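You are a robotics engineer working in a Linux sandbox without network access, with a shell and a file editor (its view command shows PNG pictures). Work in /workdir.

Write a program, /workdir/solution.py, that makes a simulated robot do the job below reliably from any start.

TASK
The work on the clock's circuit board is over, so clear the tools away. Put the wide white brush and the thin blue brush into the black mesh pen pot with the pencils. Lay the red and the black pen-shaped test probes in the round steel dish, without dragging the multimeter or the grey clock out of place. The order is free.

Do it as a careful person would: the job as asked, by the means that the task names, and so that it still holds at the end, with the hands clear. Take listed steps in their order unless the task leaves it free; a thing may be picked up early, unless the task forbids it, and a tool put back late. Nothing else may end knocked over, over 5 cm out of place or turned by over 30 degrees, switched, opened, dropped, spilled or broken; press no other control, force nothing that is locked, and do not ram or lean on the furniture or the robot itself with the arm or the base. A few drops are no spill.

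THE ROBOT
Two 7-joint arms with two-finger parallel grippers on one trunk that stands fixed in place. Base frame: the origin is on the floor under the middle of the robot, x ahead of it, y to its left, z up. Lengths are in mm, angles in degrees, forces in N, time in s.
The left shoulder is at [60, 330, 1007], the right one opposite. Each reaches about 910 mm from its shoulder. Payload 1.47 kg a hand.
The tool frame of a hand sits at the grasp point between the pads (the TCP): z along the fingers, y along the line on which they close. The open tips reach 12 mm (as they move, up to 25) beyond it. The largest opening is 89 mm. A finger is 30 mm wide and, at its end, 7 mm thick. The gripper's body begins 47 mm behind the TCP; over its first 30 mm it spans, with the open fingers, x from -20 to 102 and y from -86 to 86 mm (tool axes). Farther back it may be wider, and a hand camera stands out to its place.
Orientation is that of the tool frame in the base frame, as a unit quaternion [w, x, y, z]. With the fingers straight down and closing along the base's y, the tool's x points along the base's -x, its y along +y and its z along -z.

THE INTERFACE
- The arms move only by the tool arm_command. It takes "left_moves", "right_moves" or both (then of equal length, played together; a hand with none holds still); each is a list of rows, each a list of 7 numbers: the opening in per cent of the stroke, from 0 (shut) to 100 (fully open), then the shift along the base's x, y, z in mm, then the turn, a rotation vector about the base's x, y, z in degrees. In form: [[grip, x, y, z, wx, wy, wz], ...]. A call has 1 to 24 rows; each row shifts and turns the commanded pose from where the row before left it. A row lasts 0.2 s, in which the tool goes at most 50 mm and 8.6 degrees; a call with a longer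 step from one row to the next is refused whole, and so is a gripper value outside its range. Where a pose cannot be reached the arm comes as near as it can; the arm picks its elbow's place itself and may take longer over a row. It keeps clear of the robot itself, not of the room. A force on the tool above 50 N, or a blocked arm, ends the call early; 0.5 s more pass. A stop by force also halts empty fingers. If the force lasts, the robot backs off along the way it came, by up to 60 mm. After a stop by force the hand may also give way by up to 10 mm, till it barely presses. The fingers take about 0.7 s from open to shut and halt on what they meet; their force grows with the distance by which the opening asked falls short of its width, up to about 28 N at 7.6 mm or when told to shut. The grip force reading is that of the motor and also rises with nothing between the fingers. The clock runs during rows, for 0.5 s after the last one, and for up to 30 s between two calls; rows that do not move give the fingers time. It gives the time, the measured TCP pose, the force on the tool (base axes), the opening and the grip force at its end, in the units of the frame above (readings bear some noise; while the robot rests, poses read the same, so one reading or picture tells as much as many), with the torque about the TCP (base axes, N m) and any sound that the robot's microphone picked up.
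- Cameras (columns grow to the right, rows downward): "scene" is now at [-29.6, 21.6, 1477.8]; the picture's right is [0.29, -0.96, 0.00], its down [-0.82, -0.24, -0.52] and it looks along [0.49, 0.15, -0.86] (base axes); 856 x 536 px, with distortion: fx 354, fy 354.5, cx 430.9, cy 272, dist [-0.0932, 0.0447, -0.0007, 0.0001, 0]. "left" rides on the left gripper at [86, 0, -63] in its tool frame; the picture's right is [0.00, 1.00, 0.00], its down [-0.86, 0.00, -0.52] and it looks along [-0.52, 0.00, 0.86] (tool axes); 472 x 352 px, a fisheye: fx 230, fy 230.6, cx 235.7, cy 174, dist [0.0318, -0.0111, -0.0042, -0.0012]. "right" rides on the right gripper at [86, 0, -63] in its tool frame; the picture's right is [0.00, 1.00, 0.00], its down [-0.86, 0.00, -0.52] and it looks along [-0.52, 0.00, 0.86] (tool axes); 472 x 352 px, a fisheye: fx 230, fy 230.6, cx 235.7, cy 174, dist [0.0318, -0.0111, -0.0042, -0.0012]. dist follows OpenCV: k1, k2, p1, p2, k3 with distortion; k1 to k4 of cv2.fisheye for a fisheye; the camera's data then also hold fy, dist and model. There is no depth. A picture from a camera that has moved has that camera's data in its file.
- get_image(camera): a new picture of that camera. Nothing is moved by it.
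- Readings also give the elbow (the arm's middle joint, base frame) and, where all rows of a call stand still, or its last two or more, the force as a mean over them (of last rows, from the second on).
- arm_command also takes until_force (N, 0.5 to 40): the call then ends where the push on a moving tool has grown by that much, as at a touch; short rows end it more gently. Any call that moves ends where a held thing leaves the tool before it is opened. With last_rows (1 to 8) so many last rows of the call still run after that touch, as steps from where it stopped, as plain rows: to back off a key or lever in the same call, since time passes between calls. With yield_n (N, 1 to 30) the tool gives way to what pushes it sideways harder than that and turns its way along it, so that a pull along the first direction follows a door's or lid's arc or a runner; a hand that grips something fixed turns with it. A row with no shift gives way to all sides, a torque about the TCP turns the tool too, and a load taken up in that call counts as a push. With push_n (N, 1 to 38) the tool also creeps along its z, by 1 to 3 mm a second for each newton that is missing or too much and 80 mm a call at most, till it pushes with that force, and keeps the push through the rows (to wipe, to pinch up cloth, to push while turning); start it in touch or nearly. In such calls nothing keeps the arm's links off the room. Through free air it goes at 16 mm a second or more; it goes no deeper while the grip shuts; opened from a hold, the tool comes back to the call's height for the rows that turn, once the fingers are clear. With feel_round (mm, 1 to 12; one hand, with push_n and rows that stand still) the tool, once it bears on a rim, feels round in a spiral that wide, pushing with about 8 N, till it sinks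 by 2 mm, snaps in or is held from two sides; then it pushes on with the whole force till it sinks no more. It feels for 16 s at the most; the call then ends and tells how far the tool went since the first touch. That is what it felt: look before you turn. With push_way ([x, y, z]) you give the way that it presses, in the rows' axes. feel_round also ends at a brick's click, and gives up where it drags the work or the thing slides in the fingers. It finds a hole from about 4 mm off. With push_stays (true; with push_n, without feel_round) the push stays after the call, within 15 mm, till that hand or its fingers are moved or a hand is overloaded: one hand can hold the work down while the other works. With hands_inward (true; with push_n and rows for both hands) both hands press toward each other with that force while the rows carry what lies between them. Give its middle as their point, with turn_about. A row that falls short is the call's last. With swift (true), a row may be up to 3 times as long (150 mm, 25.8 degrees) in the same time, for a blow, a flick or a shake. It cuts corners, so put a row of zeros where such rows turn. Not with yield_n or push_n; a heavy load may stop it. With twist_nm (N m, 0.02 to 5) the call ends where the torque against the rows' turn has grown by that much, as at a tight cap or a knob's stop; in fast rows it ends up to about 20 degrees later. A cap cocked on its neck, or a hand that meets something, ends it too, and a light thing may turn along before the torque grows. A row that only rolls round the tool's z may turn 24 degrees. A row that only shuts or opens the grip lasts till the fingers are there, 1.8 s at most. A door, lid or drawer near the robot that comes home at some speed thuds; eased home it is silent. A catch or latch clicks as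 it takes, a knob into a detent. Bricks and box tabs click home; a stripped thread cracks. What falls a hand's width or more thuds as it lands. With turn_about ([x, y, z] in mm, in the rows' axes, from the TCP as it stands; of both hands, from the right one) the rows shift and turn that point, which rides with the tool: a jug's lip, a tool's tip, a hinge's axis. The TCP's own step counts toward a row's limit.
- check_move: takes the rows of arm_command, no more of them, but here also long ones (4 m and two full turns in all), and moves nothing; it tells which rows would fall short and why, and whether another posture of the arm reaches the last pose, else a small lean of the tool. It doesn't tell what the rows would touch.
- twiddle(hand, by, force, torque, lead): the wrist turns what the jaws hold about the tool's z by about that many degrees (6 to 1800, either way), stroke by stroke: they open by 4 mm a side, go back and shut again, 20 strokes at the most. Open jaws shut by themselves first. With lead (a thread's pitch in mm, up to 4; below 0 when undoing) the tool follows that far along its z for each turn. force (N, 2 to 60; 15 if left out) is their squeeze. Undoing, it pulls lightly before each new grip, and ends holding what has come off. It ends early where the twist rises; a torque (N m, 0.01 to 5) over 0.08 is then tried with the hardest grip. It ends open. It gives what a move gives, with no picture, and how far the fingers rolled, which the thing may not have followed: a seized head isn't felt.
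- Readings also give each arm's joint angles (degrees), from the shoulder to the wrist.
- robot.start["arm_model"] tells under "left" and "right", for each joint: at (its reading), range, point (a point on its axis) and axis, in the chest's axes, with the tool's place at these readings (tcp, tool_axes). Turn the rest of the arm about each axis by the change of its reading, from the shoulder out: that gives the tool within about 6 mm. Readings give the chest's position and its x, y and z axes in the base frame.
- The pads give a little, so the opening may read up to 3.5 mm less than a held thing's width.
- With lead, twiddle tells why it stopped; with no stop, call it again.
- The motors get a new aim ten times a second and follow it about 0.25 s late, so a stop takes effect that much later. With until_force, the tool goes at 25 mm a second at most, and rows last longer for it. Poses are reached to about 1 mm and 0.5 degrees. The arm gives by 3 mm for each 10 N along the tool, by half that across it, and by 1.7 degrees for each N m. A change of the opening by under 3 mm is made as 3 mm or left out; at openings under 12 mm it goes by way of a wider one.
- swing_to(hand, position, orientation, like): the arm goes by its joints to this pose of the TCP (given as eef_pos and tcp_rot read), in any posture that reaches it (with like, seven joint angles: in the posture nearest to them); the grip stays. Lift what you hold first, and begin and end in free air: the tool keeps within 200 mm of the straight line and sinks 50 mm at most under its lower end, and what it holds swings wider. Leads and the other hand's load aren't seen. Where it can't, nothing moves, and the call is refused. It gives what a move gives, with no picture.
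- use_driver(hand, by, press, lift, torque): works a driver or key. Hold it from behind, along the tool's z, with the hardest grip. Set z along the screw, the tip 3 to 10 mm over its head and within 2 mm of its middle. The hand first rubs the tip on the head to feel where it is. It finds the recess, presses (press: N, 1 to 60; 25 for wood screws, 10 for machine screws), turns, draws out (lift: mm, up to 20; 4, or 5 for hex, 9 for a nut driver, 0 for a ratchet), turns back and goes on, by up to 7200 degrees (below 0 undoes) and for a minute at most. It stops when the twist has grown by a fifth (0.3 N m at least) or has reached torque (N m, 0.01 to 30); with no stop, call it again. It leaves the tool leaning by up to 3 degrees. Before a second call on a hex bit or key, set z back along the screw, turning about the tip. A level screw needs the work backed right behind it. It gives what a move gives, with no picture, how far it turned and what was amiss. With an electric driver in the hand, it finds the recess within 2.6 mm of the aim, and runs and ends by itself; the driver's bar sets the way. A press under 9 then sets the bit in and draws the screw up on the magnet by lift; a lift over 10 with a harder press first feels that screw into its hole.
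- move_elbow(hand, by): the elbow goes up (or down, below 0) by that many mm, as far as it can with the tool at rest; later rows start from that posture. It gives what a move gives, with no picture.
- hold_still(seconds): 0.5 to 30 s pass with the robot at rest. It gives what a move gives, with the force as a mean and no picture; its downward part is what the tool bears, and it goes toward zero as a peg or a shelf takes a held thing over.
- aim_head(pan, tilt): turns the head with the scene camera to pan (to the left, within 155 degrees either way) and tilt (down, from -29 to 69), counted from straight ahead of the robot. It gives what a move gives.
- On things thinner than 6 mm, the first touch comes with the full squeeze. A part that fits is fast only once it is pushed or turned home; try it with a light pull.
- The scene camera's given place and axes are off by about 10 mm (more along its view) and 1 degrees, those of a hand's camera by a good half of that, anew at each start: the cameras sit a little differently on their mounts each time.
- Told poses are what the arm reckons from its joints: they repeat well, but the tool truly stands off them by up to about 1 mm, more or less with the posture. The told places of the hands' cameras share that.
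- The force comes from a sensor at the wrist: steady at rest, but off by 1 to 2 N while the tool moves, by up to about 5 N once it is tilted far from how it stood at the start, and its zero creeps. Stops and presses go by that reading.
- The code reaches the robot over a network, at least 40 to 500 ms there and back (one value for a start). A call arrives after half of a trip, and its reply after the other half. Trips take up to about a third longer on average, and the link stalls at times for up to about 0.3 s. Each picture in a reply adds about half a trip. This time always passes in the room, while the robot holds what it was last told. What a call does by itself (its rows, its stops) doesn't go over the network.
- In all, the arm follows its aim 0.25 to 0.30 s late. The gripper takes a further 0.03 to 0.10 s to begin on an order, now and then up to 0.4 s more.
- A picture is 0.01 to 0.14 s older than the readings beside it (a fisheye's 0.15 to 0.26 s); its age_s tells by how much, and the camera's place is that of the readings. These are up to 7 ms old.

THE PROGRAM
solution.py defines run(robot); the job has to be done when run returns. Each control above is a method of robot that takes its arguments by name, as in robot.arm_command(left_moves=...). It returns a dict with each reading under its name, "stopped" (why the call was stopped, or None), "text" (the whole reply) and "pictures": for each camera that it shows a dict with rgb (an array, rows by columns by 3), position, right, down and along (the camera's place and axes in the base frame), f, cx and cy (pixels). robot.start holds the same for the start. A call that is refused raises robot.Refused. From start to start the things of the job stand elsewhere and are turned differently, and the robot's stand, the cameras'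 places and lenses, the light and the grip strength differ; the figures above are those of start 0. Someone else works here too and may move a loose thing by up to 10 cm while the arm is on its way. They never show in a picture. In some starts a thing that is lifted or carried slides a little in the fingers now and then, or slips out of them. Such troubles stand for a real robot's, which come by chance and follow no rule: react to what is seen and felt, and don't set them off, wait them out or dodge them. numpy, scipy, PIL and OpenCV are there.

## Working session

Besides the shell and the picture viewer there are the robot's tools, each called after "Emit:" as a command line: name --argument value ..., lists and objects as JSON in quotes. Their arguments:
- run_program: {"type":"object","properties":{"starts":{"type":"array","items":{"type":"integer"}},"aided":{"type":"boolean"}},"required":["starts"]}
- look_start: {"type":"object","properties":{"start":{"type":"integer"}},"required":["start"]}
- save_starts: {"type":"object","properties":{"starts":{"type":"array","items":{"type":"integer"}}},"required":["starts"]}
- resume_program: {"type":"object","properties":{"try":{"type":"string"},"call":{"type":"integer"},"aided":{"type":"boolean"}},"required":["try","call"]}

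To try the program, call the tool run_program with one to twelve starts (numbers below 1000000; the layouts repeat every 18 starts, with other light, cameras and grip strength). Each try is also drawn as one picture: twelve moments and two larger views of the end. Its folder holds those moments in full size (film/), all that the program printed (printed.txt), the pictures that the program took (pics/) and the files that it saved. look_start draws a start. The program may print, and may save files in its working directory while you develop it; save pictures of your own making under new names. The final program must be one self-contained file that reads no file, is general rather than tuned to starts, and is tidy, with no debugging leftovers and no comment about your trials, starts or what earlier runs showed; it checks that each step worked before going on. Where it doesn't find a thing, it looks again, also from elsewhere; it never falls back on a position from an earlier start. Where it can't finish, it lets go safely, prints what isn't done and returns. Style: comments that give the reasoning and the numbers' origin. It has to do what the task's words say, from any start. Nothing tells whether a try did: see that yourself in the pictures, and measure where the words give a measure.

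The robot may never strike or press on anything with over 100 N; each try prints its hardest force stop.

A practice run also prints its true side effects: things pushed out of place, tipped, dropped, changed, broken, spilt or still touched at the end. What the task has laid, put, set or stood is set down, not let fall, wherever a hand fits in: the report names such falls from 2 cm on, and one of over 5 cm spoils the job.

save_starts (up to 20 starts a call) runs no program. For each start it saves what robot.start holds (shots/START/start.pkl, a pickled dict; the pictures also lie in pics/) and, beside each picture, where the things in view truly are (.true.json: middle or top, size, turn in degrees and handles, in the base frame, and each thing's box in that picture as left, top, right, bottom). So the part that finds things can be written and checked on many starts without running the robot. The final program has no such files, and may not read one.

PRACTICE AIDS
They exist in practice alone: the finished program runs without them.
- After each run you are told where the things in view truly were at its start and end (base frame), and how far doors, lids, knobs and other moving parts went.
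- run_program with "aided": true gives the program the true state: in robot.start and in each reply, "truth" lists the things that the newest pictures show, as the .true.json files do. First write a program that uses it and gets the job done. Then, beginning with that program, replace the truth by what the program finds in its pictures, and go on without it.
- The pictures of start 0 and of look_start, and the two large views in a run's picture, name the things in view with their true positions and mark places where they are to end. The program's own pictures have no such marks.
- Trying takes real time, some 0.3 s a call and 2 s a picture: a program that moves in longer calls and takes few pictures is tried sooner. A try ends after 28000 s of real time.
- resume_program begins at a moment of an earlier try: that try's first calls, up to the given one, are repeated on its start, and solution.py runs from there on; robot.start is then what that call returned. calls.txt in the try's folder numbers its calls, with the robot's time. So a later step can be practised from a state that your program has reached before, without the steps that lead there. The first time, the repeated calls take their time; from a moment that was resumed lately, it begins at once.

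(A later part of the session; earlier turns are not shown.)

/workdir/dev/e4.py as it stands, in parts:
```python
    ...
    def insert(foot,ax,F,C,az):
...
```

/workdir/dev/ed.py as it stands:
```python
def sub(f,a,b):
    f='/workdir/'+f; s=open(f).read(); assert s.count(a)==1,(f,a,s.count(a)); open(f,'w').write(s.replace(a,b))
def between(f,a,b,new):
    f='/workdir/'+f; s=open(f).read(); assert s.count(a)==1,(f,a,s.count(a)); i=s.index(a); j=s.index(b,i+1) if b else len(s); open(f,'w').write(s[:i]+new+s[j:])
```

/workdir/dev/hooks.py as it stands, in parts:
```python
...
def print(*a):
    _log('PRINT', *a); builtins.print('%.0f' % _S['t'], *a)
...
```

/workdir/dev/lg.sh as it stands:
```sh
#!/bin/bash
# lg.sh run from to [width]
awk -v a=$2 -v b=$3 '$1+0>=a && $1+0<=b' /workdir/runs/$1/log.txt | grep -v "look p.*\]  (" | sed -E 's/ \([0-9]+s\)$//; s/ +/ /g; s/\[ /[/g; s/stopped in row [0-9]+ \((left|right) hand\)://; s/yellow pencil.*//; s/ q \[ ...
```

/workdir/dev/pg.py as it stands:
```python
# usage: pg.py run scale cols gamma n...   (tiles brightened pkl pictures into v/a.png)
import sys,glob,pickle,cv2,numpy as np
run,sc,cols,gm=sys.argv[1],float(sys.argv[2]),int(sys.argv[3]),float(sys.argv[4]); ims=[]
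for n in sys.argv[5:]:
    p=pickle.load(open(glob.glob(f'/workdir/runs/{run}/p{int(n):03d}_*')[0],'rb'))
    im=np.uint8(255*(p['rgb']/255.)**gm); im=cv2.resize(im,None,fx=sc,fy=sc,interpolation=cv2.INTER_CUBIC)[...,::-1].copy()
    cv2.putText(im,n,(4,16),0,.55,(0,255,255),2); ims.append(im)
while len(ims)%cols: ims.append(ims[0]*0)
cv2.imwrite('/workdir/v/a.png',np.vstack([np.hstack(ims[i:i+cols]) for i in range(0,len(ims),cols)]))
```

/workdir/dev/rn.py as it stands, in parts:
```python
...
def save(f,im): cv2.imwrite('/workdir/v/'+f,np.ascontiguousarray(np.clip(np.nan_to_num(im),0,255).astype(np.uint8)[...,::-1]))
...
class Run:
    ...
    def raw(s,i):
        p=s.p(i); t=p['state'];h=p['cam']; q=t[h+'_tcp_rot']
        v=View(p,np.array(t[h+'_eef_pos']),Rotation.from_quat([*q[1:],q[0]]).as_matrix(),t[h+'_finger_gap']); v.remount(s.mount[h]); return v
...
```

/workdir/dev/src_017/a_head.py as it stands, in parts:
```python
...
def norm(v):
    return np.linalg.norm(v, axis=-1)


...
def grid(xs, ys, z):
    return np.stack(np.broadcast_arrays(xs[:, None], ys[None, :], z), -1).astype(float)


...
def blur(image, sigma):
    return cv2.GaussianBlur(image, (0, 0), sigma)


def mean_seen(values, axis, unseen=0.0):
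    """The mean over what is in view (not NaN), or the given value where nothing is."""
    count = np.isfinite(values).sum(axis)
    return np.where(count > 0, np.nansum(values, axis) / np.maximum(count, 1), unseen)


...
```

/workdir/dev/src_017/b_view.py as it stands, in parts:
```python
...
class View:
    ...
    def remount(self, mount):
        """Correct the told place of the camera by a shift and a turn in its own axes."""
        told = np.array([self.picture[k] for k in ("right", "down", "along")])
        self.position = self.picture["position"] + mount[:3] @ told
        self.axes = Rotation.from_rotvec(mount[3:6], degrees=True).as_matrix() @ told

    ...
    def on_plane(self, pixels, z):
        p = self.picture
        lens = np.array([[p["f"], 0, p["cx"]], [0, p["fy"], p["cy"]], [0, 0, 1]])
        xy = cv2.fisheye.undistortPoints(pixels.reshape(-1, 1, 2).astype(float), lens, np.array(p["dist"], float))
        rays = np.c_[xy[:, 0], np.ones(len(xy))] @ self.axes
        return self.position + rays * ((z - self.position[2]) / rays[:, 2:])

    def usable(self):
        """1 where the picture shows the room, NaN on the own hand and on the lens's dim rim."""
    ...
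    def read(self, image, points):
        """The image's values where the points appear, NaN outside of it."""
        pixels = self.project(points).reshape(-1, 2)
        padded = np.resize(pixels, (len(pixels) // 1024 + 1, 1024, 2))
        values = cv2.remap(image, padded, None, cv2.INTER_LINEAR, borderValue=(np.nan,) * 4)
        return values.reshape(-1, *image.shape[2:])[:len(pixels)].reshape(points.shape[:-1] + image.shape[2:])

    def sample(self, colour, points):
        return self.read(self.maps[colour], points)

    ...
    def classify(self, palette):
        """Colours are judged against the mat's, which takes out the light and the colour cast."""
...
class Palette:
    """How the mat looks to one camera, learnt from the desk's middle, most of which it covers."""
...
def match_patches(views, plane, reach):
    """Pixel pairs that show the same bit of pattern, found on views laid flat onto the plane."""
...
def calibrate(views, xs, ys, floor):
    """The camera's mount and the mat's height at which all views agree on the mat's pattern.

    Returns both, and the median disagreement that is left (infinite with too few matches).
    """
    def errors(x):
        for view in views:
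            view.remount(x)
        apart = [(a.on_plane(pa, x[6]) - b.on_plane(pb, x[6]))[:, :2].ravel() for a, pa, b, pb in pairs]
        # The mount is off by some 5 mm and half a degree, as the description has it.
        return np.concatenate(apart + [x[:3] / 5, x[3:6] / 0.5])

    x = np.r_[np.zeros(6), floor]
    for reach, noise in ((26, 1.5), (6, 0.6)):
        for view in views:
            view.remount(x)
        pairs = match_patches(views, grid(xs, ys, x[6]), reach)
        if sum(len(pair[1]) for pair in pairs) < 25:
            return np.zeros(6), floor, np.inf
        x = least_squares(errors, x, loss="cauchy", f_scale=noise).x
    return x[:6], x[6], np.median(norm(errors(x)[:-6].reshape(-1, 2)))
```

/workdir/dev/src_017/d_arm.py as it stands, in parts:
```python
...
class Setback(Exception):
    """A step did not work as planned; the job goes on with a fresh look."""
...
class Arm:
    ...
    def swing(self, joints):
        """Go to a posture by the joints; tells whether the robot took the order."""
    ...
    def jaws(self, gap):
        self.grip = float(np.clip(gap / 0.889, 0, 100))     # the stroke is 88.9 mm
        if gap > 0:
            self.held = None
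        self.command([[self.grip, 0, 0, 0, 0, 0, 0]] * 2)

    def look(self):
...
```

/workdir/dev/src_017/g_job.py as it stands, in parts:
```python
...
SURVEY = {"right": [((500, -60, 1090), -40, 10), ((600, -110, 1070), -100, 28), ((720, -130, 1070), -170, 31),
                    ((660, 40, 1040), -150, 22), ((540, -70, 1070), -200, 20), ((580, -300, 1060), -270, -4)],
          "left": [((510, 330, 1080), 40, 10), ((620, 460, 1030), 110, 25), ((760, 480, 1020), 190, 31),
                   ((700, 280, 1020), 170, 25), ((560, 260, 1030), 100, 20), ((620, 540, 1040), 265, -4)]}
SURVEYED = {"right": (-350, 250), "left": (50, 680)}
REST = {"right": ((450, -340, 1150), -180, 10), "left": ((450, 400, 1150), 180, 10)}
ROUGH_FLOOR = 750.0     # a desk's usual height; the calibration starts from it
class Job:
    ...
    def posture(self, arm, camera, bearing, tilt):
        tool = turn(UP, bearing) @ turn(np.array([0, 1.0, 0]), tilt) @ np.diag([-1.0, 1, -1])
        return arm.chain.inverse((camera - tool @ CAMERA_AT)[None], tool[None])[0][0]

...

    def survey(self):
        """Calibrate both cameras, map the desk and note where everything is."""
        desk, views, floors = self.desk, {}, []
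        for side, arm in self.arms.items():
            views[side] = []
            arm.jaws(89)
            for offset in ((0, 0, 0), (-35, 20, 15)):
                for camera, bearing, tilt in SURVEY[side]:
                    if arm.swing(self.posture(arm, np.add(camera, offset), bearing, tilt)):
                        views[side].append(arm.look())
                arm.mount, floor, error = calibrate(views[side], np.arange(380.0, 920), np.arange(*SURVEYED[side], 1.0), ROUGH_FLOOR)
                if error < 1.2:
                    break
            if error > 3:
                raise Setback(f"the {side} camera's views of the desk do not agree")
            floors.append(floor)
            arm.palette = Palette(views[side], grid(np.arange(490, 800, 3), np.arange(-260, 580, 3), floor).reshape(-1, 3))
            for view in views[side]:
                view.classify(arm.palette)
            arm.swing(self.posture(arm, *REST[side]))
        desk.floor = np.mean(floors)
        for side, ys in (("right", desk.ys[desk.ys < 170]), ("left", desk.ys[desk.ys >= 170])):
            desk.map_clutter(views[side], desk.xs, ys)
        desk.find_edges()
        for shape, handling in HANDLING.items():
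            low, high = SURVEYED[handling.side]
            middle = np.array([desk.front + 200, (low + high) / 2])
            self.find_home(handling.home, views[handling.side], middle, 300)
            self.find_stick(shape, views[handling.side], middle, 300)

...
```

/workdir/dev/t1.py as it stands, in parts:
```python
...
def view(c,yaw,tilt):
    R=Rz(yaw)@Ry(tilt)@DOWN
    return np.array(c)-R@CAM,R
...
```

```bash
cd /workdir; python dev/pg.py 017_start46 1 3 0.7 0 1 2 6 7 8
```

```text
(no output)
```

View /workdir/v/a.png

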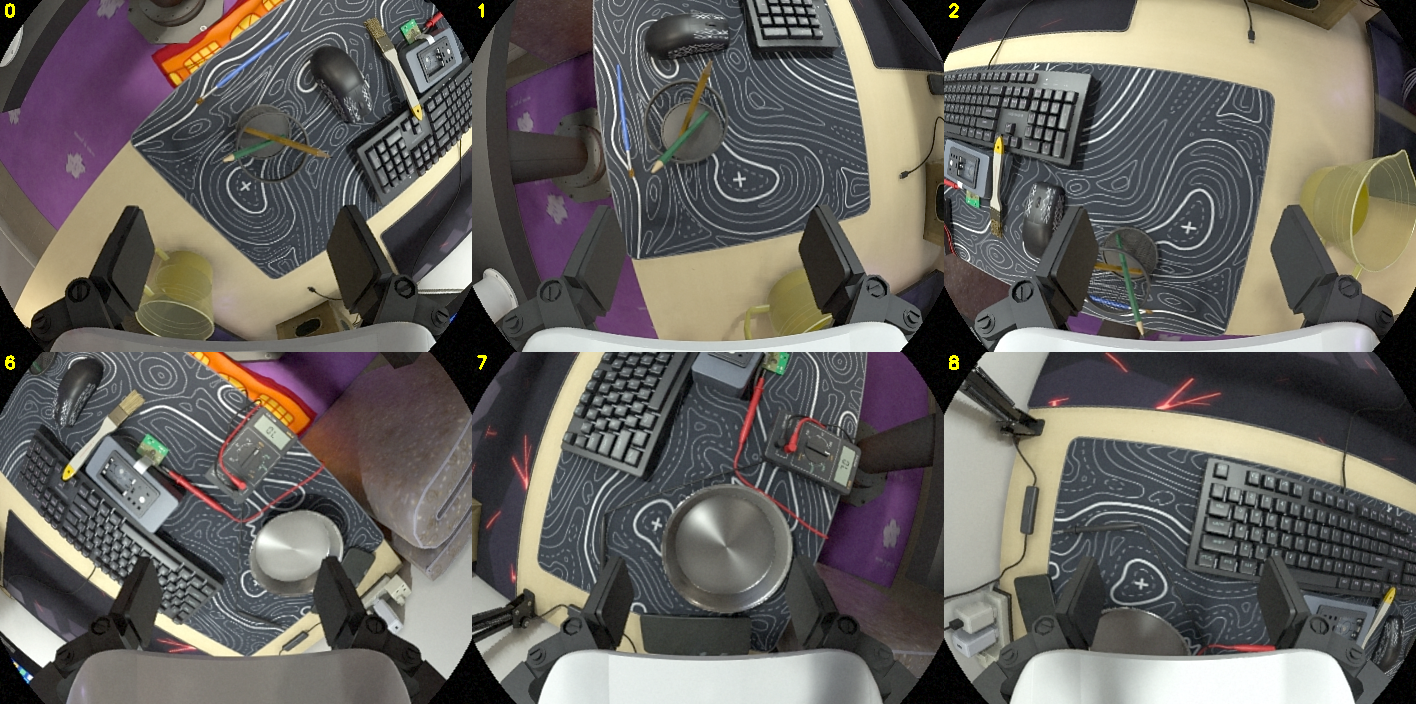

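```bash
cd /workdir; sed -n '/^def match_patches/,/^def calibrate/p' src/b_view.py; grep -h calib runs/01[0-9]_*/log.txt | awk '{print}' | cut -c1-80 | sort -k10 -n | awk '{print $(NF-1), $NF}' | sort -k2 -n | tr '\n' ';'
```

```text
def match_patches(views, plane, reach):
    """Pixel pairs that show the same bit of pattern, found on views laid flat onto the plane."""
    half, flat, pairs = 20, [], []
    for view in views:
        grey = view.read(np.log(view.rgb.mean(2) + 20) * view.usable(), plane)
        steep = norm(plane - view.position) < 1.6 * (view.position[2] - plane[0, 0, 2])
        good = (np.isfinite(grey) & steep).astype(np.uint8)
        grey = np.nan_to_num(grey, nan=np.nanmean(grey))
        good = cv2.erode(good, np.ones((2 * half + 1,) * 2, np.uint8), borderValue=0)
        good[:half + reach] = good[-half - reach - 1:] = good[:, :half + reach] = good[:, -half - reach - 1:] = 0
        flat.append((blur(grey, 0.8) - blur(grey, 4), good))
    for i, j in combinations(range(len(views)), 2):
        corners = cv2.goodFeaturesToTrack(flat[i][0], 80, 0.01, 18, mask=flat[i][1] & flat[j][1], blockSize=15)
        found = []
        for u, v in [] if corners is None else corners[:, 0].astype(int):
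            wide = half + reach
            fit = cv2.matchTemplate(flat[j][0][v - wide:v + wide + 1, u - wide:u + wide + 1],
                                    flat[i][0][v - half:v + half + 1, u - half:u + half + 1], cv2.TM_CCOEFF_NORMED)
            _, best, _, (du, dv) = cv2.minMaxLoc(fit)
            if best > 0.7 and 0 < min(du, dv) and max(du, dv) < 2 * reach:
                peak = [d - reach + (a - c) / (2 * (a - 2 * b + c) - 1e-9)
                        for d, (a, b, c) in ((dv, fit[dv - 1:dv + 2, du]), (du, fit[dv, du - 1:du + 2]))]
                found.append((plane[v, u], plane[v, u] + [*peak, 0]))
        if found:
            here, there = np.array(found).transpose(1, 0, 2)
            pairs.append((views[i], views[i].project(here), views[j], views[j].project(there)))
    return pairs


def calibrate(views, xs, ys, floor):
752.6 0.26;753.1 0.29;753.2 0.29;753.7 0.30;752.2 0.31;752.8 0.31;754.0 0.31;754.1 0.31;752.2 0.33;752.3 0.33;752.9 0.33;752.2 0.34;753.1 0.34;754.1 0.35;753.2 0.36;753.6 0.36;752.8 0.37;753.5 0.37;752.2 0.39;752.2 0.39;752.2 0.39;753.0 0.39;752.3 0.40;753.5 0.40;752.3 0.41;752.0 0.42;752.4 0.42;752.5 0.42;752.6 0.42;752.8 0.42;752.4 0.45;752.4 0.46;753.0 0.46;753.4 0.47;753.8 0.48;753.8 0.48;754.1 0.49;752.6 0.50;753.1 0.50;752.6 0.51;753.3 0.51;752.9 0.56;787.5 0.56;752.9 0.57;751.5 0.58;751.5 0.58;752.7 0.58;752.0 0.59;753.5 0.63;753.4 0.64;751.9 0.72;754.6 0.88;
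```

```bash
cd /workdir; cat > dev/y3.py <<'E'
exec(open('/workdir/dev/rn.py').read())
R=Run('017_start46')
V=[R.raw(i) for i in range(6,12)]
for v in V: v.remount(np.zeros(6))
xs,ys=np.arange(380.0,920),np.arange(50,680,1.0)
pairs=match_patches(V,grid(xs,ys,750.0),26)
im=np.nan_to_num(mean_seen(np.array([v.read(v.rgb*v.usable()[...,None],grid(xs,ys,753.)) for v in V]),0)).astype(np.uint8).copy()
n=0;hs=[]
for a,pa,b,pb in pairs:
    zs=np.arange(730,810,1.0)
    d=np.array([norm(a.on_plane(pa,z)-b.on_plane(pb,z)) for z in zs]); z=zs[d.argmin(0)]
    P=a.on_plane(pa,753.)
    for p,h,e in zip(P,z,d.min(0)):
        cv2.circle(im,(int(p[1]-50),int(p[0]-380)),3,(0,255,0) if h<770 else (255,0,0),-1); hs.append((h,e))
hs=np.array(hs); print(len(hs),np.histogram(hs[:,0],np.arange(730,815,5))[0], np.median(hs[:,1]))
save('a.png',cv2.resize(im,None,fx=1.3,fy=1.3))
E
python dev/y3.py
```

```text
644 [263  65  31  43  80  36  68  43   9   4   0   0   0   0   0   2] 4.723721993138552
```

View /workdir/v/a.png

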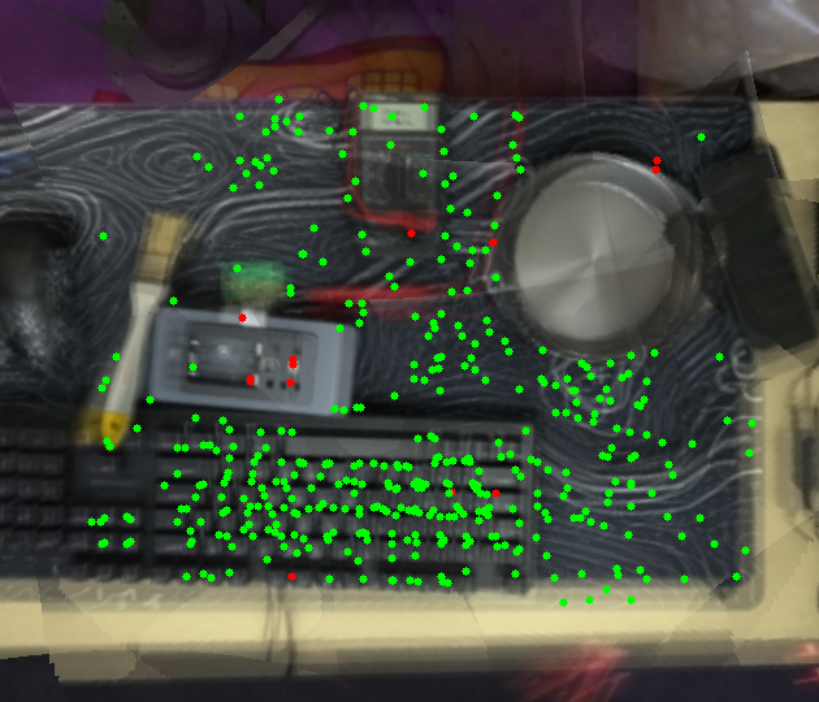

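```bash
cd /workdir; grep -h calib runs/0*/log.txt | sed -E 's/.*\[(.*)\].*/\1/' | tr -d ',' | python -c "
import sys,numpy as np
a=np.array([l.split() for l in sys.stdin if len(l.split())==6],float); print(len(a),a.std(0).round(2),np.abs(a).max(0))"; sed -n '/^class Palette/,/^def match_patches/p' src/b_view.py | tail -12; ls -d runs/*/ | wc -l; ls runs/*/p011_left.pkl | wc -l
```

```text
66 [3.68 3.45 6.85 0.35 0.34 0.34] [10.91  9.06 22.35  1.03  0.73  0.74]
        for width in (0.07, 0.05, 0.05):
            mat = (np.abs(blue - self.tinge(light, ground)) < width * (ground + 5)) & (ground < 1.5 * self.level)
            terms = np.c_[ground, light - ground, np.ones_like(light)]
            self.weights = np.linalg.lstsq(terms[mat], blue[mat], rcond=None)[0]

    def tinge(self, light, ground):
        """The excess of blue that the mat would have at this brightness."""
        a, b, c = self.weights.astype(np.float32)
        return a * ground + b * (light - ground) + c


def match_patches(views, plane, reach):
59
33
```

```bash
cd /workdir; cat > /tmp/e.py <<'E'
import sys; sys.path.insert(0,'/workdir/dev')
from ed import *
sub('src/b_view.py','''    """Pixel pairs that show the same bit of pattern, found on views laid flat onto the plane."""''',
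'''    """Pixel pairs that show the same bit of the mat, found on views laid flat onto the plane."""''')
sub('src/b_view.py','''        good[:half + reach] = good''','''        # The keyboard has more corners than the mat, and its keys would pass for the plane.
        good[cv2.blur(np.nan_to_num(view.sample("mat", plane)), (2 * half + 1,) * 2) < 0.6] = 0
        good[:half + reach] = good''')
sub('src/b_view.py','''        # The mount is off by some 5 mm and half a degree, as the description has it.
        return np.concatenate(apart + [x[:3] / 5, x[3:6] / 0.5])''','''        # The mount is off by some 5 mm, more along the view, and half a degree, as the description has it.
        return np.concatenate(apart + [x[:3] / [5, 5, 10], x[3:6] / 0.5])''')
sub('src/b_view.py','((26, 1.5), (6, 0.6))','((32, 1.5), (12, 1.0), (6, 0.6))')
E
python /tmp/e.py
cat > dev/y4.py <<'E'
exec(open('/workdir/dev/rn.py').read())
names=[os.path.basename(os.path.dirname(f)) for f in sorted(glob.glob('/workdir/runs/*/p011_left.pkl'))]
names=[n for n in names if n>='009'][int(sys.argv[1])::2]
rng=np.random.default_rng(1)
for name in names:
    try: R=Run(name)
    except Exception as e: continue
    for side,ids in (('right',range(6)),('left',range(6,12))):
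        out=[]
        for k in range(3):
            V=[R.raw(i) for i in ids]
            want=np.r_[R.mount[side][:3]] if k==0 else np.array([rng.choice([-11,11]),rng.choice([-11,11]),(-28,28)[k-1]])
            for v in V:
                told=np.array([v.picture[q] for q in ('right','down','along')])
                v.picture['position']=v.picture['position']+(R.mount[side][:3]-want)@told; v.remount(np.zeros(6))
            t=time.time()
            pal=Palette(V,grid(np.arange(490,800,3),np.arange(-260,580,3),750.).reshape(-1,3))
            for v in V: v.classify(pal)
            m,f,e=calibrate(V,np.arange(380.0,920),np.arange(*SURVEYED[side],1.0),750.)
            out.append('%.1f e%.2f d%s'%(f,e,np.round(m[:3]-want).astype(int)))
        print(name[4:],side[0],*out,'%.0fs'%(time.time()-t),flush=True)
E
(python dev/y4.py 0 > /tmp/a0 & python dev/y4.py 1 > /tmp/a1; wait); cat /tmp/a0 /tmp/a1
```

```text
start1 r 753.2 e0.46 d[0 0 0] 753.2 e0.47 d[ 0 -1  0] 753.1 e0.44 d[0 0 0] 3s
start1 l 753.3 e0.33 d[0 0 0] 753.2 e0.33 d[0 0 0] 753.3 e0.31 d[0 0 0] 2s
start3 r 753.3 e0.22 d[0 0 0] 753.3 e0.22 d[0 0 0] 753.3 e0.21 d[0 0 0] 3s
start3 l 752.5 e0.31 d[0 0 0] 752.5 e0.32 d[0 0 0] 752.9 e0.20 d[0 0 0] 2s
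start5 r 752.9 e0.28 d[0 0 0] 752.9 e0.28 d[0 0 0] 753.0 e0.26 d[0 0 0] 3s
start5 l 753.2 e0.31 d[0 0 0] 753.2 e0.31 d[0 0 0] 753.3 e0.28 d[0 0 0] 2s
start10 r 752.4 e0.25 d[0 0 0] 752.5 e0.25 d[0 0 0] 752.3 e0.26 d[0 0 0] 3s
start10 l 752.0 e0.32 d[0 0 0] 752.0 e0.33 d[0 0 0] 751.9 e0.32 d[0 0 0] 2s
start8 r 754.0 e0.23 d[0 0 0] 754.0 e0.23 d[0 0 0] 754.0 e0.24 d[0 0 0] 2s
start8 l 752.7 e0.42 d[0 0 0] 752.8 e0.40 d[0 0 0] 752.8 e0.34 d[0 0 0] 2s
start10 r 752.8 e0.25 d[0 0 0] 752.8 e0.24 d[0 0 0] 752.8 e0.23 d[0 0 0] 3s
start10 l 752.2 e0.34 d[0 0 0] 752.1 e0.37 d[0 0 0] 752.2 e0.34 d[0 0 0] 2s
start12 r 753.1 e0.26 d[0 0 0] 753.1 e0.26 d[0 0 0] 753.0 e0.26 d[0 0 0] 3s
start12 l 752.4 e0.26 d[0 0 0] 752.4 e0.26 d[0 0 0] 752.3 e0.28 d[0 0 0] 2s
start29 r 752.9 e0.33 d[0 0 0] 753.0 e0.33 d[0 0 0] 752.9 e0.33 d[0 0 0] 3s
start29 l 752.4 e0.27 d[0 0 0] 752.4 e0.28 d[0 0 0] 752.2 e0.24 d[0 1 0] 2s
start32 r 752.2 e0.26 d[0 0 0] 752.3 e0.25 d[0 0 0] 752.3 e0.26 d[0 0 0] 3s
start32 l 753.5 e0.39 d[0 0 0] 753.4 e0.38 d[0 0 0] 753.5 e0.40 d[0 0 0] 2s
start34 r 752.4 e0.28 d[0 0 0] 752.4 e0.28 d[0 0 0] 752.3 e0.28 d[0 0 0] 3s
start34 l 752.0 e0.37 d[0 0 0] 752.0 e0.36 d[0 0 0] 751.9 e0.35 d[0 0 0] 2s
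start36 r 753.2 e0.18 d[0 0 0] 753.1 e0.17 d[0 0 0] 753.2 e0.18 d[0 0 0] 3s
start36 l 752.6 e0.36 d[0 0 0] 752.5 e0.37 d[0 0 0] 752.6 e0.30 d[0 0 0] 2s
start38 r 752.6 e0.42 d[0 0 0] 752.5 e0.41 d[0 0 0] 752.6 e0.42 d[0 0 0] 3s
start38 l 752.2 e0.32 d[0 0 0] 752.2 e0.32 d[0 0 0] 752.2 e0.32 d[0 0 0] 2s
start40 r 754.1 e0.28 d[0 0 0] 754.2 e0.28 d[0 0 0] 754.1 e0.28 d[0 0 0] 3s
start40 l 753.1 e0.45 d[0 0 0] 753.0 e0.44 d[0 0 0] 753.0 e0.45 d[0 0 0] 2s
start42 r 753.8 e0.24 d[0 0 0] 753.8 e0.23 d[0 0 0] 753.8 e0.24 d[0 0 0] 3s
start42 l 752.1 e0.44 d[0 0 0] 752.2 e0.41 d[0 0 0] 752.2 e0.40 d[0 0 0] 2s
start44 r 753.5 e0.30 d[0 0 0] 753.5 e0.31 d[0 0 0] 753.6 e0.31 d[0 0 0] 3s
start44 l 752.7 e0.33 d[0 0 0] 752.6 e0.34 d[0 0 0] 752.7 e0.32 d[0 0 0] 2s
start46 r 752.7 e0.21 d[0 0 0] 752.7 e0.19 d[0 0 0] 752.6 e0.18 d[0 0 0] 2s
start46 l 753.0 e0.40 d[-1 -2  0] 753.1 e0.38 d[-1 -2  0] 753.0 e0.38 d[-1 -2  0] 2s
start2 r 753.0 e0.20 d[0 0 0] 753.0 e0.20 d[0 0 0] 753.1 e0.20 d[0 0 0] 3s
start2 l 752.2 e0.34 d[0 0 0] 752.2 e0.34 d[0 0 0] 752.1 e0.33 d[0 0 0] 2s
start4 r 753.7 e0.35 d[0 0 0] 753.7 e0.37 d[0 0 0] 753.7 e0.35 d[0 0 0] 3s
start4 l 752.6 e0.30 d[0 0 0] 752.6 e0.30 d[0 0 0] 752.7 e0.29 d[0 0 0] 2s
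start6 r 753.3 e0.42 d[0 0 0] 753.3 e0.42 d[0 0 0] 753.4 e0.37 d[0 0 0] 3s
start6 l 751.2 e0.26 d[0 0 0] 751.1 e0.29 d[0 0 0] 751.1 e0.27 d[0 0 0] 2s
start7 r 753.4 e0.32 d[0 0 0] 753.4 e0.31 d[0 0 0] 753.3 e0.31 d[0 0 0] 3s
start7 l 754.1 e0.82 d[-1  0  0] 754.1 e0.85 d[-1  0  0] 753.2 e0.80 d[-1  1  2] 2s
start9 r 754.1 e0.28 d[0 0 0] 754.1 e0.28 d[0 0 0] 754.1 e0.27 d[0 0 0] 3s
start9 l 752.1 e0.29 d[0 0 0] 752.1 e0.29 d[0 0 0] 752.1 e0.29 d[0 0 0] 2s
start11 r 753.1 e0.29 d[0 0 0] 753.1 e0.29 d[0 0 0] 753.1 e0.27 d[0 0 0] 3s
start11 l 753.2 e0.27 d[0 0 0] 753.2 e0.28 d[0 0 0] 753.2 e0.27 d[0 0 0] 2s
start8 r 753.9 e0.32 d[0 0 0] 753.9 e0.32 d[0 0 0] 753.8 e0.34 d[0 0 0] 3s
start8 l 752.9 e0.29 d[0 0 0] 752.9 e0.30 d[0 0 0] 752.9 e0.25 d[0 0 0] 2s
start31 r 753.1 e0.24 d[0 0 0] 753.1 e0.24 d[0 0 0] 753.1 e0.23 d[0 0 0] 3s
start31 l 752.2 e0.44 d[0 0 0] 752.2 e0.47 d[0 0 0] 752.2 e0.46 d[0 0 0] 2s
start33 r 753.7 e0.54 d[0 0 0] 753.6 e0.53 d[0 0 0] 753.6 e0.54 d[0 0 0] 3s
start33 l 752.3 e0.25 d[0 0 0] 752.3 e0.26 d[0 0 0] 752.3 e0.25 d[0 0 0] 2s
start35 r 752.7 e0.32 d[0 0 0] 752.7 e0.29 d[0 0 0] 752.7 e0.32 d[0 0 0] 3s
start35 l 752.0 e0.28 d[0 0 0] 752.0 e0.28 d[0 0 0] 752.1 e0.25 d[0 0 0] 2s
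start37 r 754.3 e0.34 d[ 0 -1  0] 754.2 e0.33 d[ 0 -1  0] 754.2 e0.32 d[ 0 -1  0] 3s
start37 l 751.7 e0.39 d[0 0 0] 751.6 e0.40 d[0 0 0] 751.7 e0.41 d[ 0 -1  0] 2s
start39 r 753.5 e0.32 d[0 0 0] 753.5 e0.32 d[0 0 0] 753.5 e0.32 d[0 0 0] 3s
start39 l 752.4 e0.32 d[0 0 0] 752.4 e0.33 d[0 0 0] 752.4 e0.32 d[0 0 0] 2s
start41 r 752.7 e0.28 d[0 0 0] 752.7 e0.28 d[0 0 0] 752.7 e0.29 d[0 0 0] 3s
start41 l 753.0 e0.27 d[0 0 0] 753.0 e0.27 d[0 0 0] 753.0 e0.27 d[0 0 0] 2s
start43 r 753.4 e0.66 d[1 0 0] 753.3 e0.63 d[0 0 0] 753.4 e0.65 d[1 0 0] 3s
start43 l 753.9 e0.32 d[0 0 0] 753.9 e0.31 d[0 0 0] 753.5 e0.30 d[0 0 0] 2s
start45 r 753.4 e0.25 d[0 0 0] 753.3 e0.25 d[0 0 0] 753.4 e0.25 d[0 0 0] 3s
start45 l 752.5 e0.41 d[0 0 0] 752.5 e0.44 d[0 0 0] 752.7 e0.39 d[0 0 0] 2s
start48 r 751.6 e0.54 d[0 0 0] 751.6 e0.54 d[0 0 0] 751.6 e0.53 d[0 0 0] 3s
start48 l 752.2 e0.37 d[0 0 0] 752.2 e0.37 d[0 0 0] 752.2 e0.37 d[0 0 0] 2s
```

```bash
cd /workdir; cat > /tmp/e.py <<'E'
import sys; sys.path.insert(0,'/workdir/dev')
from ed import *
between('src/g_job.py','    def survey(self):','        desk.floor = np.mean(floors)','''    def learn_colours(self, arm, views, floor):
        arm.palette = Palette(views, grid(np.arange(490, 800, 3), np.arange(-260, 580, 3), floor).reshape(-1, 3))
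        for view in views:
            view.classify(arm.palette)

    def calibrate_camera(self, arm):
        """Look over the arm's half of the desk, twice if need be; returns the views and the mat's height."""
        views, cells = [], (np.arange(380.0, 920), np.arange(*SURVEYED[arm.side], 1.0))
        arm.jaws(89)
        for offset in ((0, 0, 0), (-35, 20, 15)):
            for camera, bearing, tilt in SURVEY[arm.side]:
                if arm.swing(self.posture(arm, np.add(camera, offset), bearing, tilt)):
                    views.append(arm.look())
            self.learn_colours(arm, views, ROUGH_FLOOR)
            arm.mount, floor, error = calibrate(views, *cells, ROUGH_FLOOR)
            if error < 1.2:
                break
        arm.swing(self.posture(arm, *REST[arm.side]))
        if error > 3:
            raise Setback(f"the {arm.side} camera's views of the desk do not agree")
        self.learn_colours(arm, views, floor)
        return views, floor

    def survey(self):
        """Calibrate both cameras, map the desk and note where everything is."""
        desk, views, floors = self.desk, {}, {}
        for side, arm in self.arms.items():
            views[side], floors[side] = self.calibrate_camera(arm)
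        if abs(floors["left"] - floors["right"]) > 6:
            raise Setback("the two cameras do not agree on the desk's height")
''')
sub('src/g_job.py','desk.floor = np.mean(floors)','desk.floor = (floors["left"] + floors["right"]) / 2')
E
python /tmp/e.py; dev/lg.sh 017_start40 59 400 175 | grep -v "find_home" | cut -c1-175 | head -90
```

```text
 60 find_stick black probe [705.9 403. 759. ] [1 -100 0] sc 0.79 home False
 60 find_stick red probe [657.8 322.7 759. ] [4 -100 0] sc 0.87 home False
 60 find_stick blue brush [639.2 -35.1 756.5] [100 0 0] sc 0.90 home False
 60 find_stick white brush [679. 156.2 776.7] [-96 16 -22] sc 0.71 home False
 60 survey floor 753.5 edges 494.0 -254.0 646.0
 106 find_stick black probe [706. 402.1 759. ] [0 -100 0] sc 0.80 home False
 106 choose_grip left dish grip 46 gap 22 s 5 [707.1 397.2 780.7] z [-7. -7. -100.] x [1. -100. 7.]
 121 jaws left [675.5 441.7 962.9] gap 22.0 F [-0.2, -0.4, -0.6] 
 125 seen black probe [706. 402. 759.] [0 -100 0] sc 0.97 apart 0.1
 127 follow left [707.1 397.1 866. ] gap 22.0 F [0.4, 0.3, 0.2] 
 130 feel to [707.1 397.2 800.7] left [707.2 396.9 799.3] gap 21.6 F [0.4, -0.4, 0.0] 
 131 seen black probe [705.4 401.8 759. ] [0 -100 0] sc 0.89 apart 0.7
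 133 follow left [706. 397.8 799.7] gap 22.0 F [0.3, 0.3, 0.0] 
 134 feel to [706.5 397.2 786.7] left [706.5 396.7 786.7] gap 22.0 F [0.2, 0.2, 0.1] 
 136 feel to [706.5 397.2 774.7] left [706.9 397. 780.5] gap 21.6 F [-0.1, 0.0, 1.2]  the force on th
 138 jaws left [707.9 396.8 780. ] gap 12.0 F [-0.9, 0.2, 6.7] 
 140 follow left [661. 397.3 861. ] gap 12.0 F [0.3, -0.1, -0.1] 
 140 pick_up held [-6.7 0. 20.9] [100. 0. 7.]
 148 follow left [642.5 499.8 853.8] gap 12.0 F [-0.1, 0.0, -0.1] 
 148 carry clear 44 elbow [255.9, 341.9, 1230.0]
 149 look p017 left cam [714. 540.5 919.3] test p[657, 321, 759]y-88t2 test p[638, 499, 832]y26t21
 151 follow left [643.4 502. 854.1] gap 12.0 F [0.1, -0.1, 0.1] 
 154 feel to [643. 501.8 808.3] left [642.7 502. 808.6] gap 12.0 F [0.0, -0.3, 0.6] 
 157 feel to [643. 501.8 779.3] left [643.8 501.9 796.4] gap 12.0 F [0.2, -0.2, 1.3]  the force on th
 157 lower True cost 7 z [6. 3. -100.] x [86. 50. 7.] off [0.8 0.1 2.1] black probe [639.2 499.2 775.1] [86 50 0] sc 0.00
 158 jaws left [642.6 501.8 796.4] gap 24.8 F [0.2, 0.1, 0.5] 
 165 look p018 left cam [695.8 405. 1024.5] test p[638, 507, 775]y29t4
 176 find_stick black probe [630.6 515.9 773.3] [-100 3 -1] sc 0.28 home True
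 195 find_stick red probe [657.3 322.7 759. ] [3 -100 0] sc 0.87 home False
 195 choose_grip left dish grip 13 gap 22 s -19 [656.6 341.8 779.5] z [0. -7. -100.] x [-3. 100. -7.]
 207 jaws left [626.2 375.4 959.3] gap 21.6 F [-0.1, -0.2, -0.3] 
 210 seen red probe [656.7 318.4 759. ] [3 -100 0] sc 0.86 apart 4.3
 212 follow left [656.4 342.1 864.3] gap 21.6 F [0.0, 0.1, -0.3] 
 215 feel to [656. 341.8 799.5] left [656.3 342.1 799.4] gap 21.6 F [0.2, -0.3, 0.0] 
 216 seen red probe [656.4 322.1 759. ] [3 -100 0] sc 0.77 apart 0.6
 218 follow left [655.3 341.5 799.9] gap 21.6 F [0.1, 0.2, 0.3] 
 219 feel to [655.8 341.8 785.5] left [656.7 341.8 785.3] gap 21.6 F [0.1, -0.1, 0.3] 
 220 feel to [655.8 341.8 773.5] left [655.5 341.7 779.6] gap 21.6 F [0.1, 0.0, 0.9]  the force on the tool c
 223 jaws left [656.4 341.8 779.2] gap 9.2 F [-2.1, 0.5, 7.6] 
 225 follow left [610.1 342.1 859.3] gap 9.2 F [0.1, -0.1, -0.4] 
 225 pick_up held [-17.8 0. 21.4] [-100. 0. 7.]
 230 follow left [611.6 485.3 853.7] gap 9.2 F [0.1, -0.1, -0.4] 
 230 carry clear 44 elbow [233.0, 340.0, 1248.7]
 231 look p026 left cam [520.7 485.6 907.8] test p[632, 485, 833]y0t1 multim[569, 348, 766]y-180t0
 233 follow left [611.9 487. 853.3] gap 9.2 F [-0.1, -0.4, -0.5] 
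 237 feel to [612.5 487.2 807.2] left [613.6 487.3 807.5] gap 9.2 F [0.2, 0.2, 0.8] 
 238 feel to [612.5 487.2 778.2] left [613.9 488. 805.2] gap 9.2 F [0.1, 0.4, 0.6]  the force on the 
 238 lower False cost 30 z [7. 0. -100.] x [-100. 0. -7.] off [1.4 0.8 12. ] red probe [633.1 488. 785.1] [100 0 0] sc 0.00
 240 follow left [612.4 486.2 852.6] gap 9.2 F [0.1, 0.1, 0.1] 
 241 follow left [612.3 498. 853.3] gap 9.2 F [0.0, -0.1, 0.0] 
 242 look p027 left cam [521.2 498.7 907.3] test p[633, 498, 833]y0t1 test p[639, 507, 775]y34t23 multim[570, 361, 766]y-177t0
 244 follow left [612.4 496.3 853.4] gap 9.2 F [0.2, -0.1, 0.0] 
 247 feel to [611.9 497. 807.2] left [611.6 498. 806.7] gap 9.2 F [0.2, 0.1, 0.6] 
 248 feel to [611.9 497. 778.2] left [612.7 498.2 805.3] gap 9.2 F [-0.2, -0.1, 0.8]  the force on th
 248 lower False cost 72 z [7. 0. -100.] x [-100. 0. -7.] off [0.8 1.2 12.1] red probe [631.8 498.3 785. ] [100 0 0] sc 0.00
 250 follow left [610.9 497.1 852.4] gap 9.2 F [0.2, 0.1, -0.4] 
 261 follow left [645.6 483.3 853.7] gap 9.2 F [-0.5, -0.5, -0.3] 
 261 carry clear 44 elbow [260.9, 399.0, 1215.1]
 262 look p028 left cam [734.4 468. 907. ] test p[625, 487, 833]y170t2 test p[640, 507, 775]y34t23 multim[584, 385, 766]y170t0
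 264 follow left [644.4 484.2 853.7] gap 9.2 F [-0.1, -0.4, 0.1] 
 267 feel to [643.8 484.8 807.2] left [642.8 484.6 807.2] gap 9.2 F [-0.2, -0.1, 0.6] 
 269 feel to [643.8 484.8 778.2] left [643.1 485.1 801.5] gap 9.2 F [-0.5, 0.1, 1.0]  the force on the
 269 lower True cost 90 z [-6. 1. -100.] x [98. -17. -7.] off [-0.7 0.3 8.3] red probe [624.2 488.3 781.4] [-99 17 0] sc 0.00
 270 jaws left [643.1 484.9 801.6] gap 21.6 F [-0.2, -0.4, 0.8] 
 277 look p029 left cam [689.8 426.3 1024.7] test p[621, 469, 788]y-143t34 test p[639, 513, 775]y37t20
 287 find_stick black probe [635. 527.5 778.1] [-99 -5 -9] sc 0.36 home True
 287 find_stick red probe [620.9 469.4 788.7] [-76 -59 28] sc 0.74 home False
 287 choose_grip left dish grip 5 gap 22 s -15 [635.8 481.1 799.7] z [-27. -21. -94.] x [-74. -58. 35.]
 303 jaws left [599.5 546.3 965.1] gap 21.2 F [-0.1, -0.3, -0.1] 
 309 seen red probe [621.5 470.2 788.4] [-76 -59 28] sc 0.82 apart 1.1
 310 follow left [635.8 481. 884.6] gap 21.2 F [0.3, 0.5, -0.1] 
 314 feel to [635.8 481.2 819.7] left [635.8 480.7 819.9] gap 21.2 F [0.9, 0.2, 0.1] 
 315 seen red probe [621.3 469.9 788.5] [-76 -58 28] sc 0.71 apart 0.7
 316 follow left [636.5 481. 819.6] gap 21.2 F [0.6, 0.2, -0.3] 
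 318 feel to [635.9 481. 805.7] left [636.1 480.8 806.2] gap 21.2 F [0.6, 0.2, 0.0] 
 319 feel to [635.9 481. 799.7] left [635.5 481.2 799.1] gap 21.2 F [0.2, 0.3, 0.1] 
 320 jaws left [635.2 481.8 799.3] gap 8.4 F [0.4, -0.3, 0.0] 
 322 follow left [593.8 481.8 884.7] gap 8.4 F [0.3, 0.2, -0.9] 
 322 pick_up held [14.1 0. 16.5] [100. 0. 7.]
 332 follow left [625.1 483.5 848.7] gap 8.4 F [-0.8, -1.4, 1.3] 
 332 carry clear 44 elbow [247.2, 324.1, 1238.1]
 334 look p034 left cam [702.4 511.6 913.7] test p[639, 488, 833]y20t23 steel [632, 524, 774]y-95t0 test p[639, 524, 775]y30t15 multim[637, 414, 796]y-172t18
 336 follow left [624.6 494.7 847.9] gap 8.4 F [0.3, -1.2, 0.7] 
 338 feel to [625.3 495.3 802.5] left [625.3 495.4 838.9] gap 8.4 F [-0.4, 0.3, 2.2]  the force on the
 338 lower False cost 30 z [6. 2. -100.] x [94. 34. 7.] off [-0. 0.1 50.4] red probe [639.5 500.6 823.4] [94 34 0] sc 0.00
 339 follow left [625. 494.7 848. ] gap 8.4 F [-0.5, -1.1, 0.3] 
 340 follow left [616.8 498.7 849. ] gap 8.4 F [0.4, -1.3, 0.5] 
 342 look p035 left cam [698.7 498.9 913.2] test p[631, 499, 833]y0t23 steel [631, 524, 774]y-95t0 test p[640, 526, 775]y31t17 multim[641, 421, 800]y-169t16
 344 follow left [616.7 502.2 848.7] gap 8.4 F [0.1, -1.2, 0.4] 
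 346 feel to [616.2 501.6 802.5] left [616.5 502. 828. ] gap 8.4 F [0.2, -1.3, 1.6]  the force on the
```

View /workdir/runs/017_start40/film.png

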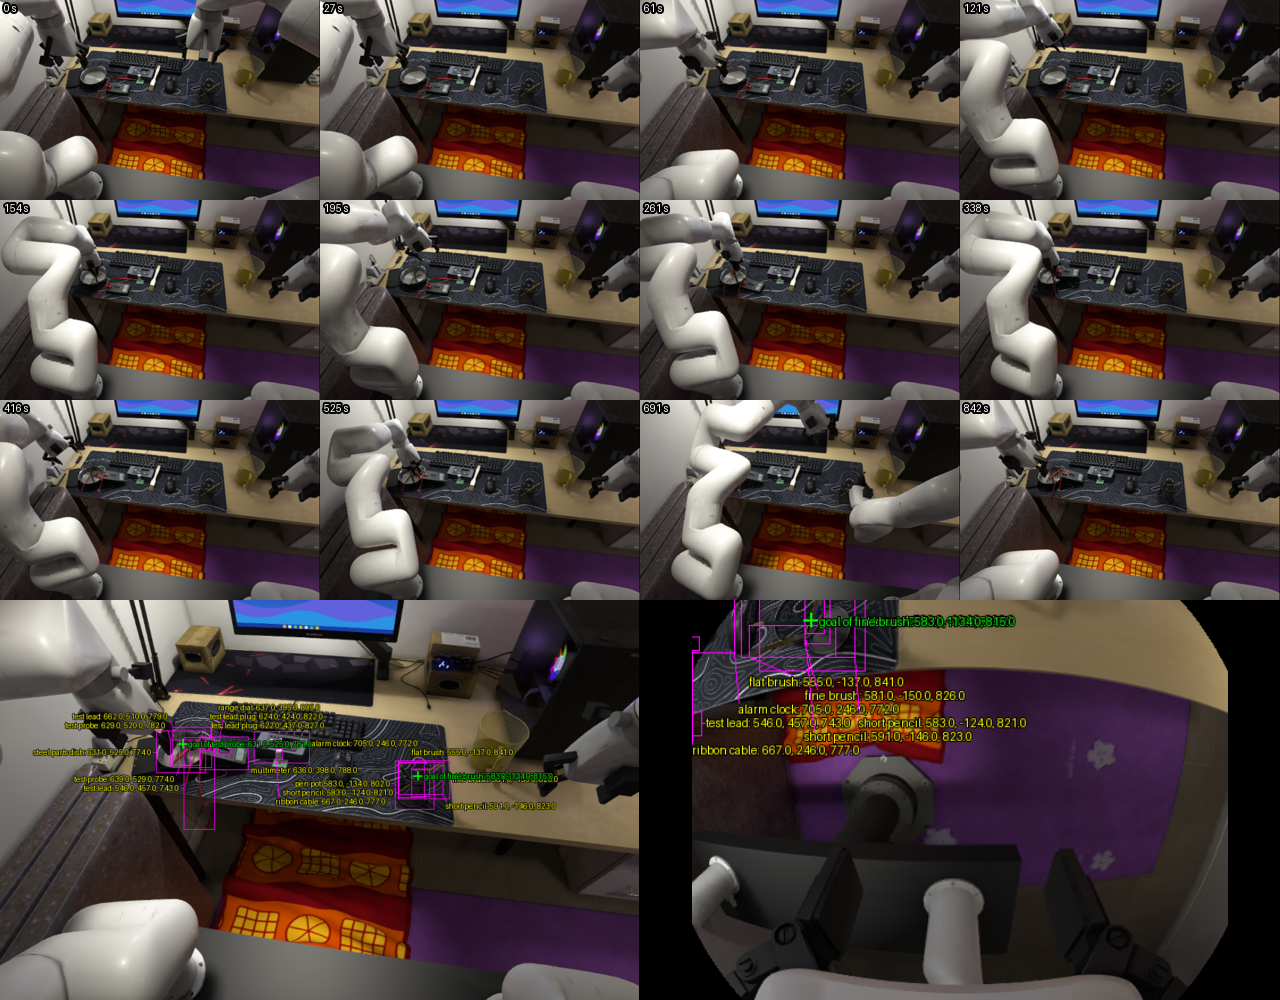

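```bash
cd /workdir; python dev/pg.py 017_start40 1.3 3 0.6 13 17 22 24 26 27 28 30 34
```

```text
(no output)
```

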